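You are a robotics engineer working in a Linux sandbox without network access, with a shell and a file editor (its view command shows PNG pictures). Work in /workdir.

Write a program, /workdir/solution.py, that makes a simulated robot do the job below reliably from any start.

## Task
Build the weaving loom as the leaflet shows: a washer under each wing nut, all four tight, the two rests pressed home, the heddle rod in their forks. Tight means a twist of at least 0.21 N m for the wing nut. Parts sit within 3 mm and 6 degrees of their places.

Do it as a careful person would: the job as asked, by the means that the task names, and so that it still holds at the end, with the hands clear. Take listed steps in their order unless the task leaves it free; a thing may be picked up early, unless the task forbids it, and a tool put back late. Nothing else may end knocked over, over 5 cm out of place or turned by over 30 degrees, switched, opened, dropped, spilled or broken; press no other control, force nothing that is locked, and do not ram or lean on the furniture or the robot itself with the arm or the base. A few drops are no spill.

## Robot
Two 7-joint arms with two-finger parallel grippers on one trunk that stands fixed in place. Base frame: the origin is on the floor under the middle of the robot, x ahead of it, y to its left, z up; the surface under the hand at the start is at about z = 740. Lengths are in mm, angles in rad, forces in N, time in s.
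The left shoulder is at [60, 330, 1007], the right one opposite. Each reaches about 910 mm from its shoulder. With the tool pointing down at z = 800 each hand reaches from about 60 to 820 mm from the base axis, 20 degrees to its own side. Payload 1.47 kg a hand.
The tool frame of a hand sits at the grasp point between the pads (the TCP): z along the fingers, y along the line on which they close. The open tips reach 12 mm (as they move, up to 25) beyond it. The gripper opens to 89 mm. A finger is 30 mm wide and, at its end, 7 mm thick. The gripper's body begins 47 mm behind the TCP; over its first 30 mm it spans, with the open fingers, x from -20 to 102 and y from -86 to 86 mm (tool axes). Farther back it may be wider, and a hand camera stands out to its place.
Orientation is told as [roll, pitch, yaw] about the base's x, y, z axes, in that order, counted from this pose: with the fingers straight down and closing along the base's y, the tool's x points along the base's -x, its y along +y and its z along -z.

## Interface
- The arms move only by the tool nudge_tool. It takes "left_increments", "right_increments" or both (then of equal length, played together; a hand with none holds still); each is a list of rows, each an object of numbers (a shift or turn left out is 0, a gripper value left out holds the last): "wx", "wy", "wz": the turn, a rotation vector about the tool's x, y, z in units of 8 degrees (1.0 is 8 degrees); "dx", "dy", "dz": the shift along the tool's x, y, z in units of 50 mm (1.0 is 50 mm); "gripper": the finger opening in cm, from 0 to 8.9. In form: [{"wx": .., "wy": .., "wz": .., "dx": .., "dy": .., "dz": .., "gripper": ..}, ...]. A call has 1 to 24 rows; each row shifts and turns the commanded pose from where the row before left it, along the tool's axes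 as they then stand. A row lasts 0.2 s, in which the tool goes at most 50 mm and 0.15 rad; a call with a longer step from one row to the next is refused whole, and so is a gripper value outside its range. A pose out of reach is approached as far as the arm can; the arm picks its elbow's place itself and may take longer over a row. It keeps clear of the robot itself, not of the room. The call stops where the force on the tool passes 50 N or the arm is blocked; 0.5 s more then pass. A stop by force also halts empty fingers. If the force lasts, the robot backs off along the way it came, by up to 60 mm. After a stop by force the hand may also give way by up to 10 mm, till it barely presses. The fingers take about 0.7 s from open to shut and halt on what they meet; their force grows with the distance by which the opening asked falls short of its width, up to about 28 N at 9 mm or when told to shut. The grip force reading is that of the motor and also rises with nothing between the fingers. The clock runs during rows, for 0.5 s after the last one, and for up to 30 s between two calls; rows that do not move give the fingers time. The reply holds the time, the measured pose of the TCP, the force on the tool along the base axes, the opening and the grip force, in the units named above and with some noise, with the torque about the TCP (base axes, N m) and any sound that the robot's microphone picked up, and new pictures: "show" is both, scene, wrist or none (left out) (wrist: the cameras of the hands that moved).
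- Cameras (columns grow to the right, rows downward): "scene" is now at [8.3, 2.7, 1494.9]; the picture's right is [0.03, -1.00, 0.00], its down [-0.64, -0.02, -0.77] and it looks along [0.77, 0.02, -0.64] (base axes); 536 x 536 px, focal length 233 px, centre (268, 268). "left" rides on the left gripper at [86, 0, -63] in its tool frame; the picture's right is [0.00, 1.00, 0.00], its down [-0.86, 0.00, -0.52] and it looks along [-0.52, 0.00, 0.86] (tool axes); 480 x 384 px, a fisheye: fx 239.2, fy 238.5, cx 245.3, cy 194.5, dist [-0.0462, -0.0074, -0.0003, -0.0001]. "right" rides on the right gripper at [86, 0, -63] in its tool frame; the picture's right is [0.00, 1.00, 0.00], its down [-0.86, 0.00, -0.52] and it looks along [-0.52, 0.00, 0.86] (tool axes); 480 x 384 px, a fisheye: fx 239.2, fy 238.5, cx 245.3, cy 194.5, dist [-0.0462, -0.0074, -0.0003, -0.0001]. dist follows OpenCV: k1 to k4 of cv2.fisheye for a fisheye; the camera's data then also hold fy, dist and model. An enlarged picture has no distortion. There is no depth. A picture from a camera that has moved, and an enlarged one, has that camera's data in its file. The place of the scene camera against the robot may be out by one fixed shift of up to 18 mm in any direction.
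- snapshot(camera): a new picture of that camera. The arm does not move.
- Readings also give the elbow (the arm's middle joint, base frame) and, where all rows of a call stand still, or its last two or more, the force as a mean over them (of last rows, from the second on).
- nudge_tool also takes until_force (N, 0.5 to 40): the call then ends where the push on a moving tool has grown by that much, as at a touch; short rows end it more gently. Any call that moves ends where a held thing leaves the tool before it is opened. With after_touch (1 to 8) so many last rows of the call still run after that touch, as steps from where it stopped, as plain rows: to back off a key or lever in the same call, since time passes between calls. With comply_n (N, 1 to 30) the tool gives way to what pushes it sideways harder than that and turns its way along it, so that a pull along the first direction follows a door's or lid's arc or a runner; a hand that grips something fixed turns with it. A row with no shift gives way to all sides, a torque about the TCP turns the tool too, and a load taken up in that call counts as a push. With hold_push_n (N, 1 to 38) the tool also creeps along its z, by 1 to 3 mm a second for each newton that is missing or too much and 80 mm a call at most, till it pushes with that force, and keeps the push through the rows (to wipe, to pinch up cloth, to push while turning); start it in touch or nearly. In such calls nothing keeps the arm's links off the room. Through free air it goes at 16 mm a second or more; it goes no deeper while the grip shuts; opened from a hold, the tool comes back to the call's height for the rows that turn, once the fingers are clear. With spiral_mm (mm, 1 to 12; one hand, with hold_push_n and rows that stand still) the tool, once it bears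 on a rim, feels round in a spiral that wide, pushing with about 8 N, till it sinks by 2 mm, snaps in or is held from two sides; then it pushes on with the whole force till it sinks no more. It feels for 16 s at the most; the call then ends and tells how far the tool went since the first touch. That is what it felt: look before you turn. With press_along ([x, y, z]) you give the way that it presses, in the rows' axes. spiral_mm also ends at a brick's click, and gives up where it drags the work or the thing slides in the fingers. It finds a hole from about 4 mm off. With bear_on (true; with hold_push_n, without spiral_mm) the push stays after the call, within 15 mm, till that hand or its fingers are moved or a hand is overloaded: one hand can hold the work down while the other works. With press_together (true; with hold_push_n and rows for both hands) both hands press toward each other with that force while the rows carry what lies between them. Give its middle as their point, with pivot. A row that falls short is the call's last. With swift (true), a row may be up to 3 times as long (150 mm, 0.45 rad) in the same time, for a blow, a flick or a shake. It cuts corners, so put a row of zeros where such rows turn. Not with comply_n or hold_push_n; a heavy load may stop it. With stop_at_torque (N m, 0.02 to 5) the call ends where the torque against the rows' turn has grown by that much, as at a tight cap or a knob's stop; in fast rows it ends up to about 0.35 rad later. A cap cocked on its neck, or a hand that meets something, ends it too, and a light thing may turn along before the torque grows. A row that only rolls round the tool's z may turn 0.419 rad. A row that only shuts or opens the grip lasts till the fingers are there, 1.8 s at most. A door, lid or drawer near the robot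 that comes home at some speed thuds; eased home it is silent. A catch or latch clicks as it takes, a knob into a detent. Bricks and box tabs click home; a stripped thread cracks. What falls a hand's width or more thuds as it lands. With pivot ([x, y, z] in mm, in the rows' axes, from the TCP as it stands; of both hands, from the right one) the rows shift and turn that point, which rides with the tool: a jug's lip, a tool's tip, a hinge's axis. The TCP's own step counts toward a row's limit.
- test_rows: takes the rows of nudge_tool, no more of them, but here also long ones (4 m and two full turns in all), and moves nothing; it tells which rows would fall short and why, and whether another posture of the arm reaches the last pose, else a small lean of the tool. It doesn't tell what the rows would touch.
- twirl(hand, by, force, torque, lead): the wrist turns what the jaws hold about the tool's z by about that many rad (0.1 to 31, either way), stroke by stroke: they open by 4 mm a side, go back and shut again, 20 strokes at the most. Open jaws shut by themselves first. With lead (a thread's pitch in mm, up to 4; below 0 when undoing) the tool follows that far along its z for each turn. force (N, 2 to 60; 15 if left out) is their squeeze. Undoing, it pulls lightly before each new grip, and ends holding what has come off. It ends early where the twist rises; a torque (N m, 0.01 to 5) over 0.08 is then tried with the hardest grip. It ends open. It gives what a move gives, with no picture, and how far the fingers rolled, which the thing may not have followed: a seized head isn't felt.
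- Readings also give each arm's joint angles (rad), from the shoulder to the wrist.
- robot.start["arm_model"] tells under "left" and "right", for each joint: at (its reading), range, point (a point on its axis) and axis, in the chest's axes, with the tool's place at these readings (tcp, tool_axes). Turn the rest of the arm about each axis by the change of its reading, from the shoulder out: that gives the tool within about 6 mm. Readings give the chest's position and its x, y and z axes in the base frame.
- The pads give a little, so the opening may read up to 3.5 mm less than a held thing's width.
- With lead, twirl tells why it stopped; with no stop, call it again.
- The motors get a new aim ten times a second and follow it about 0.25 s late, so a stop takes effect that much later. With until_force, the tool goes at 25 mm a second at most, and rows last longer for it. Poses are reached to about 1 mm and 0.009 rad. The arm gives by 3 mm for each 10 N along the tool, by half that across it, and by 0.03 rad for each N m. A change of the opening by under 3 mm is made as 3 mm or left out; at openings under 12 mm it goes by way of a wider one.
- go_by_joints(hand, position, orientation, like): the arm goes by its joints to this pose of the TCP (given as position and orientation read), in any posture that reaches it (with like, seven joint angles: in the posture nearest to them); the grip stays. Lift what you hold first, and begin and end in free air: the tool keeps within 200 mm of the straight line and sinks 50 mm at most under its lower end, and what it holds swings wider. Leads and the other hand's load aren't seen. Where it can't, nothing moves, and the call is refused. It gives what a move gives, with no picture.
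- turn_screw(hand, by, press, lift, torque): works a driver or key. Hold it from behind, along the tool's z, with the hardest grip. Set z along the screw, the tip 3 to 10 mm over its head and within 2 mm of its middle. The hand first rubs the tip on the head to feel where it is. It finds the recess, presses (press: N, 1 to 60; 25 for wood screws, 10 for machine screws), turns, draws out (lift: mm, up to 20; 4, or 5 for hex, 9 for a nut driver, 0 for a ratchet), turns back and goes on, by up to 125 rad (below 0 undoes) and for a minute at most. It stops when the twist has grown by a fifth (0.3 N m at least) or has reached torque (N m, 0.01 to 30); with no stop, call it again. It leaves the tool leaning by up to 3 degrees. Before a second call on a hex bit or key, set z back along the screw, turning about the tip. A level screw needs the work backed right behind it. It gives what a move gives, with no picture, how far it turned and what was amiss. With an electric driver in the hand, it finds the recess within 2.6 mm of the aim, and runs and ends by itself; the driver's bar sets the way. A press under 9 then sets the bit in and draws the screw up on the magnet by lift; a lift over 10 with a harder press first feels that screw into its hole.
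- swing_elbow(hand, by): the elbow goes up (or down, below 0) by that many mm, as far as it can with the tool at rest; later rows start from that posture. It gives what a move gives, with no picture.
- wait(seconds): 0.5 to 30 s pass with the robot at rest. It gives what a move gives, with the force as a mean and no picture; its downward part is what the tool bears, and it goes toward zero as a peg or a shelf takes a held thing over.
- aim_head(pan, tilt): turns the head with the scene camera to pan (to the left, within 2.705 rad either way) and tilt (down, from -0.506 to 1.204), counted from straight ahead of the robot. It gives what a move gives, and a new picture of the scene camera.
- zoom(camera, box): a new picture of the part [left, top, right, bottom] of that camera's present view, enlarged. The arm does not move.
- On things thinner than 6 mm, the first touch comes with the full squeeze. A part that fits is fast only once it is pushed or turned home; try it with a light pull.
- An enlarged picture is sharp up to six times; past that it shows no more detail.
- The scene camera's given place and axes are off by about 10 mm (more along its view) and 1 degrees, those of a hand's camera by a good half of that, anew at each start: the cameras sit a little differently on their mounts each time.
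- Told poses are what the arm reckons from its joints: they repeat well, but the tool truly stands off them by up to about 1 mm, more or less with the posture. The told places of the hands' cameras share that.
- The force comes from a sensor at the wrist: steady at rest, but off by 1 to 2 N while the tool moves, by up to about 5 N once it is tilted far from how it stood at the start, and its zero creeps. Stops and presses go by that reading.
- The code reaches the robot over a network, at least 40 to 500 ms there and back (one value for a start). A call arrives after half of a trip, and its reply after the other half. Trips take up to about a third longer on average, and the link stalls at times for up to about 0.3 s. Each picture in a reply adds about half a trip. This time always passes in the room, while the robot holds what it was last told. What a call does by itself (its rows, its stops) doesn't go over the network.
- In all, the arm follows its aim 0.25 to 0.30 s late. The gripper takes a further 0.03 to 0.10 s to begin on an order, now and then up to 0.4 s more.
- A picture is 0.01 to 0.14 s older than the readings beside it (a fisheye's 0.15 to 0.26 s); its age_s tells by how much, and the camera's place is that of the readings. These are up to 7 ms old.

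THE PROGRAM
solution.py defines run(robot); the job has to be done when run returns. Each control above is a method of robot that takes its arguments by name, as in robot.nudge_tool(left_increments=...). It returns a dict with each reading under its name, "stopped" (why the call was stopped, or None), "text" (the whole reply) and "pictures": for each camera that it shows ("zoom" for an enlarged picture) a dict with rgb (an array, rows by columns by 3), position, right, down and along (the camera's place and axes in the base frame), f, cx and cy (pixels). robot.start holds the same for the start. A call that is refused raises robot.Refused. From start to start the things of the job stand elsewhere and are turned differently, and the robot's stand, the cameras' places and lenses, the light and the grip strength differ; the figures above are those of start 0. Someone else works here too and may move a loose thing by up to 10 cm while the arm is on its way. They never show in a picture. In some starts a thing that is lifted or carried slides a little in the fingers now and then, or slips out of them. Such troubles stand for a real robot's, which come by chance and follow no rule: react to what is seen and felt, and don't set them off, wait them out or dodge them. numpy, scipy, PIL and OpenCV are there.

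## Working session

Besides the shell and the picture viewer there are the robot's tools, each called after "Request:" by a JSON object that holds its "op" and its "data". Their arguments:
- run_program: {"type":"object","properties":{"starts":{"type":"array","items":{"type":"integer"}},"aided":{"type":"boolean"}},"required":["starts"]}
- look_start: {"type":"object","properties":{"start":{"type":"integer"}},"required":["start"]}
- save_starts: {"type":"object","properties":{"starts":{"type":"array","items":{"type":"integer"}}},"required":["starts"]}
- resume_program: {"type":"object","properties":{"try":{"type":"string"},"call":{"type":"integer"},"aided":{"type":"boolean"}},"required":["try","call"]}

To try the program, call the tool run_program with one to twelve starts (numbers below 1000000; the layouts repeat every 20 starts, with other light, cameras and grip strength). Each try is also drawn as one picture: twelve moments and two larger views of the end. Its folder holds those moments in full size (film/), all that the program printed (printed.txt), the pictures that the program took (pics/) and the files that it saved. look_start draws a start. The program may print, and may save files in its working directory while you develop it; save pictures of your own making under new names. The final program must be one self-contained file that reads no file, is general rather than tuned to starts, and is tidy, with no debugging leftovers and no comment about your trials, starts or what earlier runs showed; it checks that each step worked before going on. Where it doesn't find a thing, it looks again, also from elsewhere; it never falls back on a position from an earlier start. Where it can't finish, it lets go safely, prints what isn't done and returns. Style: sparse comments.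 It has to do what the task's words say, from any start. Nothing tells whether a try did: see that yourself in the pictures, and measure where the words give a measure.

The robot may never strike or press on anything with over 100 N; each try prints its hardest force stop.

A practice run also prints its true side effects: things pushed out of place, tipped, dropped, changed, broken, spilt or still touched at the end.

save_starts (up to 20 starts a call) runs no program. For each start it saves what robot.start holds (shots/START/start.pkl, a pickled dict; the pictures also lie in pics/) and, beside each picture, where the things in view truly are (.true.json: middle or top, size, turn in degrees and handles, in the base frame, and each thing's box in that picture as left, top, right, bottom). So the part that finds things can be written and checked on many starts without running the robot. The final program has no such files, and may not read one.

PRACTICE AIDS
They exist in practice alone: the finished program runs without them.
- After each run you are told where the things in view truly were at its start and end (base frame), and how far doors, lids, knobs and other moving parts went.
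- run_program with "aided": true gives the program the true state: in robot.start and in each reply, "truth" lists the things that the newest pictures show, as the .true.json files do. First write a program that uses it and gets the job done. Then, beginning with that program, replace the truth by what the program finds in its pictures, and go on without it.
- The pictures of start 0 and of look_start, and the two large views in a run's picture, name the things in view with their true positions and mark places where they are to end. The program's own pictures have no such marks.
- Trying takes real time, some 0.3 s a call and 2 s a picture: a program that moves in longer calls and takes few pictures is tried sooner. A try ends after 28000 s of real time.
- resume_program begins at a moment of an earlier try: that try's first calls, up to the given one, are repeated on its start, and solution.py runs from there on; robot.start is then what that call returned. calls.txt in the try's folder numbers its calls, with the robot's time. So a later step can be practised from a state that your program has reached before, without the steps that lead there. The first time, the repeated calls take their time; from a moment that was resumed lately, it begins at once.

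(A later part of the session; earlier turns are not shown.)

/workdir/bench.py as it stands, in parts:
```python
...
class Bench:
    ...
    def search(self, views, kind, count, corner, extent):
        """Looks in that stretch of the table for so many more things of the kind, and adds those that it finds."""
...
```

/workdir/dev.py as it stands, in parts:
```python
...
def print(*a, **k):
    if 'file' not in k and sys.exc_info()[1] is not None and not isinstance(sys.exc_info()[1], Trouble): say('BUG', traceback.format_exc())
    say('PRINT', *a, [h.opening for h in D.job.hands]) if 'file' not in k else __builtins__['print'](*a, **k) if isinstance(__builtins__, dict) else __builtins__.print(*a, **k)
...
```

```bash
cd /workdir; python3 - <<'E'
import glob,re,json,os,numpy as np
for d in sorted(glob.glob('runs/028_start2*')+glob.glob('runs/029_start2*')):
    out=[]; n8=False
    for l in open(d+'/dev.log'):
        m=re.search(r'audit (\[.*?\]) built (\d+) \[\[(\S+), (\S+)\], \[(\S+), (\S+)\]\]',l)
        if m and int(m.group(2))>=8: n8=True; out.append(f'{m.group(2)}:{(float(m.group(4))+float(m.group(6)))/2:.1f}'+('!' if m.group(1)!='[]' else ''))
        if not n8: continue
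        if 'STEP square' in l: out.append('SQ')
        if 'STEP screw_on' in l: out.append('T')
        m=re.search(r'refit v\d+ \[(.*?)\] (\S+) met',l)
        if m and out and not out[-1].startswith('y'): last=m.group(2)
        if 'STEP check' in l: chk=True
        if m and 'chk' in dir() and chk: out.append(f'y{m.group(2)}'); chk=False
    print(d[5:8],d[-3:],' '.join(out)[:170])
E
grep -A22 'STEP square' runs/029_start261/dev.log | sed -n 24,50p | cut -c1-200; grep -B3 -A14 'STEP check' runs/029_start268/dev.log | sed -n 36,85p | cut -c1-230
```

```text
028 240 8:-0.6 8:-0.3 y-0.8 9:-3.0 SQ y0.1 9:-1.8 SQ y-0.3 9:-0.6 T y-0.0 9:-0.6 10:-1.1 y0.2 12:0.2 14:-0.5 14:-0.8 y0.0 15:-1.3
028 242 8:0.7 y-0.9 9:-2.4 SQ y-0.3 9:-0.3 T y0.1 9:-0.4 y-0.2 12:0.1 y0.0 15:0.5
028 243 8:-3.6 SQ y0.0 8:-0.3 y-1.4 9:-5.3 SQ y-0.1 9:-2.8 SQ y0.1 9:-2.0 T y-0.6 9:-2.4 11:-2.4 SQ 10:-3.1! SQ y0.1 10:0.6 10:0.6 10:0.4 10:0.4 10:0.5
028 244 8:-0.1 8:-0.0 8:0.5 y-0.4 9:-0.5 T y0.1 9:-0.6 9:-1.0 11:-0.4 y-0.0 12:-0.7 12:-0.9
028 247 8:0.0 y-0.6 9:-2.5 SQ y-0.1 9:-1.0 T y-0.2 9:-1.0 9:-0.7 11:-1.5 y-0.1 12:-1.4
028 248 8:-0.0 y-1.8 9:-5.9 SQ y-0.4 9:-5.2 SQ y0.6 9:-2.8 SQ y-0.5 9:-1.2 T y-0.2 9:-2.3 9:-2.9 y-0.4 12:-2.1
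028 251 8:0.5 y-1.5 9:-4.3 SQ y-0.0 9:-1.3 T y-0.1 9:-2.3 9:-2.8 SQ 9:-0.6 y0.0 9:-1.1 T y0.2 9:-1.2 10:-0.5 10:-0.2 10:0.1 10:0.3 10:0.1 10:-0.1
028 253 8:-0.3 y-0.9 9:-3.1 SQ y-0.0 9:-0.1 T y-0.2 9:-0.9 9:-0.8 y0.3 12:0.8 13:1.2 y0.0 15:-0.1
028 256 8:0.3 y-0.7 9:-2.8 SQ y0.1 9:-0.8 T y-0.2 9:-2.2 11:-0.8 y-0.4 12:-2.0 12:-0.0 y0.2 15:-1.1
028 257 8:-0.1 y-1.0 9:-3.4 SQ y-0.3 9:-1.8 T y0.1 9:-1.3 9:-1.4 9:-1.0 9:-0.9 9:-1.4 9:-0.8 9:-1.1 9:-0.8 9:-1.2 9:-1.1 9:-1.7 9:-1.5
029 261 8:2.7 y-1.5 9:-2.6 SQ y1.2 8:4.1! 8:4.1 SQ y0.2 8:-1.4 8:-0.9 8:-0.9 8:-1.3 8:-1.0 8:-0.7 8:-0.9 8:-0.8 8:-0.6 8:-0.5 8:-1.3 8:-0.8 8:-1.4
029 263 8:1.6 y-1.3 9:-3.2 SQ y0.4 9:2.9 SQ y0.1 9:-1.6 T y-0.2 9:-2.6 11:-0.4 y0.2 12:-0.9 12:-0.6 y0.2 15:-1.0
029 264 8:0.7 y-1.9 9:-4.2 SQ y-0.1 9:0.1 T y-0.5 9:-1.0 10:2.1 y0.3 12:0.8 y0.1 15:-0.3
029 266 8:0.4 y-1.3 9:-4.6 SQ y-0.4 9:1.2 T y-0.2 9:0.1 9:0.3 10:1.6 y-0.0 12:1.0 12:0.9 12:1.1 12:0.9 12:1.2 12:0.8 12:1.2 12:1.6 12:1.2 12:1.4 12:1.1 12:0.9 12:1.0
029 267 8:1.4 y-2.3 9:-6.6 SQ y-0.1 9:0.6 T y0.0 9:-0.4 10:0.8 y-0.1 12:0.8 y0.2 15:0.5
029 268 8:-0.4 y-0.7 9:-2.4 SQ y-0.0 9:1.0 T y-0.3 9:0.2 y-0.4 12:1.2 y-0.1 15:0.8
029 269 8:0.4 y-1.3 9:-4.5 SQ y-0.1 9:-0.0 T y-0.2 9:-0.7 y0.1 12:-0.2 12:0.2 12:-0.1 12:-0.1 12:-0.1 12:0.0 12:0.3 12:0.6 12:-0.3 12:0.1 12:0.7 12:0.5 y0.0 15:0.6
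029 271 8:-0.5 8:0.2 8:-0.4 y-0.7 9:-2.9 SQ y-0.3 9:1.5 T y-0.1 9:1.4 y0.2 12:0.5 y0.3 15:2.1
029 274 8:-1.1 8:-0.7 y-2.1 9:-7.4 SQ y0.2 9:5.7 SQ y-0.1 9:-0.5 T y0.1 9:0.1 11:1.4 y0.0 12:0.5 12:0.8 12:-0.2 y0.1 15:0.4
029 277 8:-2.9 y-0.9 9:-5.8 SQ y-0.4 9:-3.2 SQ y-0.2 9:-1.0 T y-0.0 9:-3.2 SQ 9:-0.9 y0.5 9:1.7 T y-0.3 9:0.7 9:1.2 10:1.1 T y-0.0 12:0.8 12:1.0 y0.3 15:0.2
029 278 8:0.3 y0.0 SQ SQ SQ SQ SQ SQ SQ SQ SQ SQ SQ SQ
--
 922.0 #525 STEP square r4090
 922.0 #525 slide_rail
 934.8 #532  inspect v151 r <rail [491.1 205.6 750. ] yaw 89.5 tilt 0.0> d [ 1.3 -0.3  0.3  0.  -0.1  0.4] met 0.90
 934.8 #532  clasp <[491. 206. 774.] right c0.2 w32+14 p-0/r-0->p-0 [491. 204. 750.]>
 943.4 #536   lower 0.28 miss [0.24 0.41] F [-0.3 -0.4  0.1] w 45.6
 944.8 #537   grip 23 32.1
 944.8 #539  regard v153 r w 32.1 [-0.1 -0.1 28.5] yaw 0.3 tilt 179.7 d [ 0.4  0.1 -0.2  0.1 -0.6 -0.2] met 1.00
 957.1 #546 STEP check r4301
 980.0 #560 refit v155 [ 1.9 -1.4  0. ] 1.2 met 0.88
 980.0 #560 gauge v155 washer 3 met 0.00 None
 980.0 #560 gauge v155 washer 1 met 1.00 [-0.5 -0.4  0.2]
 980.0 #560 gauge v155 washer 2 met 1.00 [-0.6 -0.1  0.3]
 980.0 #560 gauge v155 wing nut 0 met 0.46 [ 0.  -0.1 -0.4]
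 980.0 #560 audit ['<washer [490.5  89.7 785.4] yaw 0.0 tilt 0.0>'] built 8 [[-0.9, 4.1], [-1.2, 4.1]]
 980.0 #560 PRINT a washer is not in its place [88.8, 45.9]
 983.4 #561 survey
1000.3 #585  locate v159 [ 0.9  1.6  0.1 -5.4]
1000.3 #585  refit v159 [-0.1 -3.8  0. ] 0.1 met 0.80
1029.5 #597  refit v177 [-0.2 -0.8  0. ] -0.1 met 0.92
1029.5 #597  gauge v177 washer 1 met 1.00 [-0.4 -0.5  0.2]
1029.5 #597  gauge v177 washer 2 met 1.00 [-0.6 -0.1  0.2]
1029.5 #597  gauge v177 wing nut 0 met 0.50 [ 0.  0. -0.]
1029.5 #597  audit [] built 8 [[-0.7, 4.1], [-1.3, 4.1]]
--
1029.5 #597 STEP square r4462
1029.5 #597 slide_rail
 417.0 #320    v100 met 0.78 <wing nut [ 738.2 -350.   758. ] yaw -23.7 tilt 116.3>
 417.0 #320 study <wing nut [ 513.4 -438.5  747.6] yaw 40.5 tilt 91.9>
--
 503.4 #380 lower 0.30 miss [-0.27  0.24] F [-0.9  0.8  1.9] w 2.9
 606.0 #414   ! nudge_tool stopped in row 24 (left hand): the torque grew by the amount asked; the commanded pose is now the measured one |  q 
 606.0 #414    hold_push_n=4 stop_at_torque=0.11 [677.1 164.9 821. ] aim [0. 0. 0.] w 2.9 F [-0.6  0.7  0. ] M -0.11 J7 -1.136
 610.3 #417 STEP check r3108
 623.4 #428 refit v113 [-1.   0.8  0. ] -0.7 met 0.67
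 623.4 #428 gauge v113 washer 2 met 1.00 [-0.  -0.2  0.4]
 623.4 #428 gauge v113 washer 1 met 1.00 [-0.2  0.3  0.3]
 623.4 #428 gauge v113 washer 3 met 1.00 [0.1 0.2 0.5]
 623.4 #428 gauge v113 wing nut 0 met 0.84 [ 0.1 -0.6 -0.2]
 623.4 #428 audit [] built 9 [[0.5, -2.4], [1.0, -2.4]]
 623.4 #428 STEP square r3137
 623.4 #428 slide_rail
 630.1 #432  inspect v117 l <rail [491.5  47.5 748.8] yaw 89.2 tilt 0.0> d [-0.4  0.4  0.6 -0.   0.   0. ] met 0.89
 630.1 #432  clasp <[491.  48. 773.] left c0.2 w32+14 p-0/r-0->p-0 [492.  48. 748.]>
 634.5 #434   lower 0.02 miss [-0.3  -0.64] F [-0.3  0.4 -0.3] w 46.0
 635.8 #435   grip 23 31.9
 635.8 #437  regard v119 l w 31.9 [-1.   0.  28.8] yaw -179.8 tilt 179.9 d [ 0.3  0.  -0.5 -0.1  0.1  0.2] met 0.99
 646.6 #444 STEP check r3262
 659.6 #455 refit v121 [-0.1  0.3  0. ] -0.0 met 0.78
 659.6 #455 gauge v121 washer 2 met 1.00 [0.2 0.4 0.4]
 659.6 #455 gauge v121 washer 1 met 1.00 [-0.   0.1  0.4]
 659.6 #455 gauge v121 washer 3 met 1.00 [ 0.1 -0.1  0.3]
 659.6 #455 gauge v121 wing nut 0 met 0.85 [ 0.1 -0.2 -0.7]
 659.6 #455 audit [] built 9 [[0.2, 1.0], [1.8, 1.0]]
 659.6 #455 STEP screw_on 0 r3289
 668.5 #461 refit v125 [0.3 0.4 0. ] -0.1 met 0.85
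 668.5 #461 gauge v125 wing nut 0 met 0.53 [ 0.3 -0.5  1.2]
 674.2 #464 lower 0.01 miss [ 0.26 -0.03] F [-0.2  0.5 -0.2] w 41.6
 675.5 #465 grip 0 2.9
 684.8 #471 wring l [678. 166. 823.] [0.1, 0.1, 21.8, -0.01] +0.20 [0.0, 0.4, 25.6, 0.07] +0.40 [-0.4, -0.4, 25.5, 0.27] +0.24 [-0.5, 0.2, 25.2, 0.41] end [-0.2 -0.4  0. ] [ 0.3 -1.3 -0.3]
 688.6 #473 STEP check r3462
 701.2 #484 refit v127 [ 0.4 -0.2  0. ] -0.3 met 0.74
 701.2 #484 gauge v127 washer 2 met 1.00 [ 0.5 -0.6  0.5]
 701.2 #484 gauge v127 washer 1 met 1.00 [-0.  -0.1  0.3]
 701.2 #484 gauge v127 washer 3 met 1.00 [ 0.3 -0.1  0.3]
 701.2 #484 audit [] built 9 [[-0.5, 0.2], [0.9, 0.3]]
 701.2 #484 STEP start_nut 1 r3490
 701.2 #484 first_carry .. .. .. -> (<[ 606. -386.  754.] right c4.4 w32+9 p0/r0->p75 [327.  13. 745.]> True) 1.1s
 712.7 #489 inspect v131 r <wing nut [ 606.3 -378.8  757.9] yaw 172.0 tilt 115.5> d [ 0.4 -0.   0.2  0.9 -0.9 -0.4] met 0.77
 712.7 #489 clasp <[ 605. -387.  754.] right c2.8 w32+9 p0/r0->p74 [327.  13. 745.]>
 721.8 #495  lower -1.11 miss [ 0.47 -0.58] F [-0.8  0.2  2. ] w 40.5
 724.0 #497  grip 22.8 31.9
 726.1 #499 regard v132 r w 31.9 [-25.1   0.1  16.9] yaw 90.7 tilt 65.3 d [ 0.1  1.1 -0.7  1.1 -0.   3.1] met 0.83
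 726.1 #499 put <[ 605. -386.  798.] right c2.8 w32+9 p0/r0->p74 [327.  13. 745.]>
 738.6 #506  regard v133 r w 31.9 [-24.9   0.2  16.7] yaw 89.4 tilt 64.9 d [ 0.1 -0.3  0.1 -0.7 -1.3 -2.6] met 0.88
--
1353.5 #792   ! nudge_tool stopped in row 24 (left hand): the torque grew by the amount asked; the commanded pose is now the measured one |  q 
```

```bash
cd /workdir && ls && wc -l geom.py parts.py see.py bench.py hand.py plan.py work.py job.py solution.py && cat parts.py
```

```text
__pycache__
bak_r1
bak_r2
bak_r3
base.py
bench.py
build.sh
cal1.py
cal2.py
cal3.py
cal4.py
cal5.py
dev.py
devfit.py
devview.py
dry.py
ed.py
ev
final.py
fing.py
fit_nut.py
fit_rest.py
geom.py
hand.py
job.py
kin.py
lf
lg
mk.sh
mont.py
old
old26
p_way.py
parts.py
pics
plan.py
prog.py
prog_r.py
prog_trials.py
prog_w.py
prog_x.py
prog_y.py
runs
see.py
shots
showlog.py
solution.py
start0
t_257.py
t_278.py
t_arm.py
t_aud.py
t_aud2.py
t_board.py
t_board2.py
t_cal.py
t_clasp.py
t_col.py
t_d.py
t_dbg.py
t_det.py
t_front.py
t_gauge.py
t_held.py
t_hw.py
t_loc.py
t_mos.py
t_near.py
t_nut.py
t_pin.py
t_plan.py
t_prof.py
t_ref.py
t_refit.py
t_reg.py
t_rest.sh
t_roll.py
t_room.py
t_route.py
t_rub.py
t_shear.py
t_show.py
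t_sight.py
t_st.py
t_tab.py
t_wash.py
t_wash2.py
t_wash3.py
t_wash4.py
t_wash5.py
t_wash6.py
t_way.py
tmp
work.py
   333 geom.py
   121 parts.py
   140 see.py
   262 bench.py
   364 hand.py
   348 plan.py
   388 work.py
   658 job.py
  2635 solution.py
  5249 total
from geom import *

TABLE_Z, BOARD_Z, TABLE_LEFT = 740.0, 749.0, 600.0
QUARTER, HALF = frame(rz(np.pi / 2)), frame(rz(np.pi))


def tip_depth(opening):
    """How far the finger tips reach beyond the TCP."""
    return np.sqrt(55 ** 2 - (opening / 2 - 8.94) ** 2) - 29.6


def finger_parts(opening):
    def plate(half, end, radius, y0, y1):
        arc = np.linspace(0, np.pi / 2, 5)
        edge = [(s * (half - radius + radius * np.cos(t)), radius * (np.sin(t) - 1) - end) for s in (-1, 1) for t in arc]
        return np.array([[x, y, z] for x, z in edge + [(-half, -38.4), (half, -38.4)] for y in (y0, y1)])

    one = [plate(15.92, 0, 3.84, 2.05, 6.94), plate(14.47, 1.37, 2.26, 0, 2.05), plate(7.83, 7.93, 5.84, 6.94, 13.96)]
    return [(p + [0, opening / 2, tip_depth(opening)]) * [1, s, 1] for p in one for s in (1, -1)]


def finger_shape(opening):
    return Shape(finger_parts(opening), tint=dark, only=lambda P, outline: outline & (P[:, 2] > tip_depth(opening) - 32))


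def hand_boxes(opening):
    """Boxes (x, y and z ranges, tool axes) that hold the hand."""
    half, tip = opening / 2, tip_depth(opening)
    boxes = [((-21, 38), (-48, 48), (-75, -47)), ((-38, 38), (-48, 48), (-150, -75)),
             ((-20, 20), (-46 - 0.45 * opening, 46 + 0.45 * opening), (-80, -42)),
             ((70, 104), (-17, 17), (-88, -47)), ((20, 86), (-8, 8), (-110, -62))]
    for s in (1, -1):
        for x, y, z in ((16, (half, half + 7), (tip - 39, tip)), (8, (half + 7, half + 14), (tip - 39, tip - 8)),
                        (16, (half, half + 24), (-50, tip - 38))):
            boxes.append(((-x, x), tuple(sorted(s * np.array(y))), z))
    return np.array(boxes, float)


BOARD = Shape([box((-180, 180), (-440, 440), (-9, 0))], tint=lambda c: -warm(c))
RIM = np.array([p for z in (0, -5) for s in (1, -1) for p in
                [(x, 440 * s, z) for x in range(-180, 181, 4)] + [(180 * s, y, z) for y in range(-440, 441, 4)]], float)
STRIP_Y, STRIP_H = -245.0, 8.0
HOLDER_HOLES = np.array([(x + s, -385.0, 14) for x in (-105, 5) for s in (-12, 12)])
FIXTURES = Shape([box((x - 26, x + 26), (-399, -371), (0, 14)) for x in (-105, 5)]
                 + [box((-145, 85), (STRIP_Y - 4.75, STRIP_Y + 4.75), (0, STRIP_H))],
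                 [(ring(3.6, z, x, y), UP) for x, y, z in HOLDER_HOLES], warm)

STUD_X, HOLE_X, PEG_X = 118.0, 92.0, 12.0
RAIL_H, BEAM_H, REST_H, STUD_TOP, WASHER_H = 20.0, 16.0, 38.0, 48.0, 1.6
ALONG_X = frame(turn([0, np.pi / 2, 0]))
WING = np.array([(5.2, 0.9), (12.1, 5.2), (15.9, 12.2), (14.5, 17.4), (9.9, 16.9), (5.0, 7.5)])
PRONG = np.array([(5.5, 22), (20, 22), (20, 38), (10, 38), (5.5, 33)])
NUT_TIP = 12.2

STUD = Shape([lathe([(3, RAIL_H - STUD_TOP), (3, -1), (2, 0)], n=20)], only=lambda P, outline: outline)
RAIL = Shape([box((-140, 140), (-16, 16), (0, RAIL_H))] + [STUD.V + [x, 0, STUD_TOP] for x in (-STUD_X, STUD_X)],
             [(ring(3.1, RAIL_H - 0.9, x), UP) for x in (-PEG_X, PEG_X)], warm)
BEAM = Shape([box((-110, 110), (-15, 15), (0, BEAM_H)), box((-55, 55), (-5.5, 5.5), (BEAM_H, 24))],
             [(ring(3.5, BEAM_H, x), UP) for x in (-HOLE_X, HOLE_X)], warm,
             lambda P, outline: (P[:, 2] < BEAM_H + 0.1) & ((np.abs(P[:, 0]) > 60) | (np.abs(P[:, 1]) > 10)))
WASHER = Shape([lathe([(9.03, 0), (9.03, WASHER_H)], n=24)], [(ring(3.33, WASHER_H, n=24), UP)],
               only=lambda P, outline: P[:, 2] > WASHER_H - 0.1)
NUT = Shape([lathe([(7.2, 0), (6.05, 8)], n=28), prism(WING, 1.25), prism(WING * [-1, 1], 1.25)],
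            [(ring(4.2, 0, n=24), -UP)], tint=warm)
REST = Shape([box((-20, 20), (-8, 8), (0, 23)), prism(PRONG, 8), prism(PRONG * [-1, 1], 8)]
             + [lathe([(2.2, -12), (2.9, -11), (2.9, 0)], x, n=16) for x in (-PEG_X, PEG_X)], tint=warm,
             only=lambda P, outline: outline | (np.abs(P[:, 2] - 22.5) > 0.6) | (np.abs(P[:, 0]) < 5.5))
ROD = Shape([apply(ALONG_X, lathe([(r - 0.8, -h), (r, 0.8 - h), (r, h - 0.8), (r - 0.8, h)], n=24))
             for r, h in ((11, 82), (5, 107))], tint=warm)


def ramp(x, low, high):
    return np.clip((x - low) / (high - low), 0, 1)


def brass(h):
    return ramp(h[..., 1] - h[..., 0], 0.2, 0.42)


def light_wood(h):
    return ramp(h.sum(-1), 0.45, 0.65) * ramp(h[..., 1] - h[..., 0], 0, 0.06) * (1 - brass(h))


def dark_wood(h):
    return ramp(h[..., 0], 0.21, 0.32) * ramp(h[..., 0] - h[..., 1], -0.07, -0.01)


class Kind:
    def __init__(self, name, shape, colour, count, spacing):
        self.name, self.shape, self.colour, self.count = name, shape, colour, count
        self.points = shape.surface(spacing)
        self.size = np.ptp(shape.V, axis=0)
        self.middle = shape.V.min(0) + self.size / 2
        self.radius = np.linalg.norm(shape.V - self.middle, axis=1).max()


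rail = Kind('rail', RAIL, light_wood, 2, 4.5)
beam = Kind('beam', BEAM, dark_wood, 2, 4.5)
rod = Kind('heddle rod', ROD, dark_wood, 1, 4.0)
washer = Kind('washer', WASHER, None, 4, 2.5)
nut = Kind('wing nut', NUT, brass, 4, 2.0)
rest = Kind('rest', REST, light_wood, 2, 3.0)
holders = Kind('holders', FIXTURES, light_wood, 1, 3.0)


class Thing:
    def __init__(self, kind, T, built=False):
        self.kind, self.T, self.built = kind, T, built
        self.studied = self.snug = self.fast = False
        self.slot = self.offset = None

    @property
    def middle(self):
        return apply(self.T, self.kind.middle)

    @property
    def points(self):
        return apply(self.T, self.kind.points)

    def gap(self, P):
        return self.kind.shape.gap(apply(inv(self.T), np.reshape(P, (-1, 3))))
```

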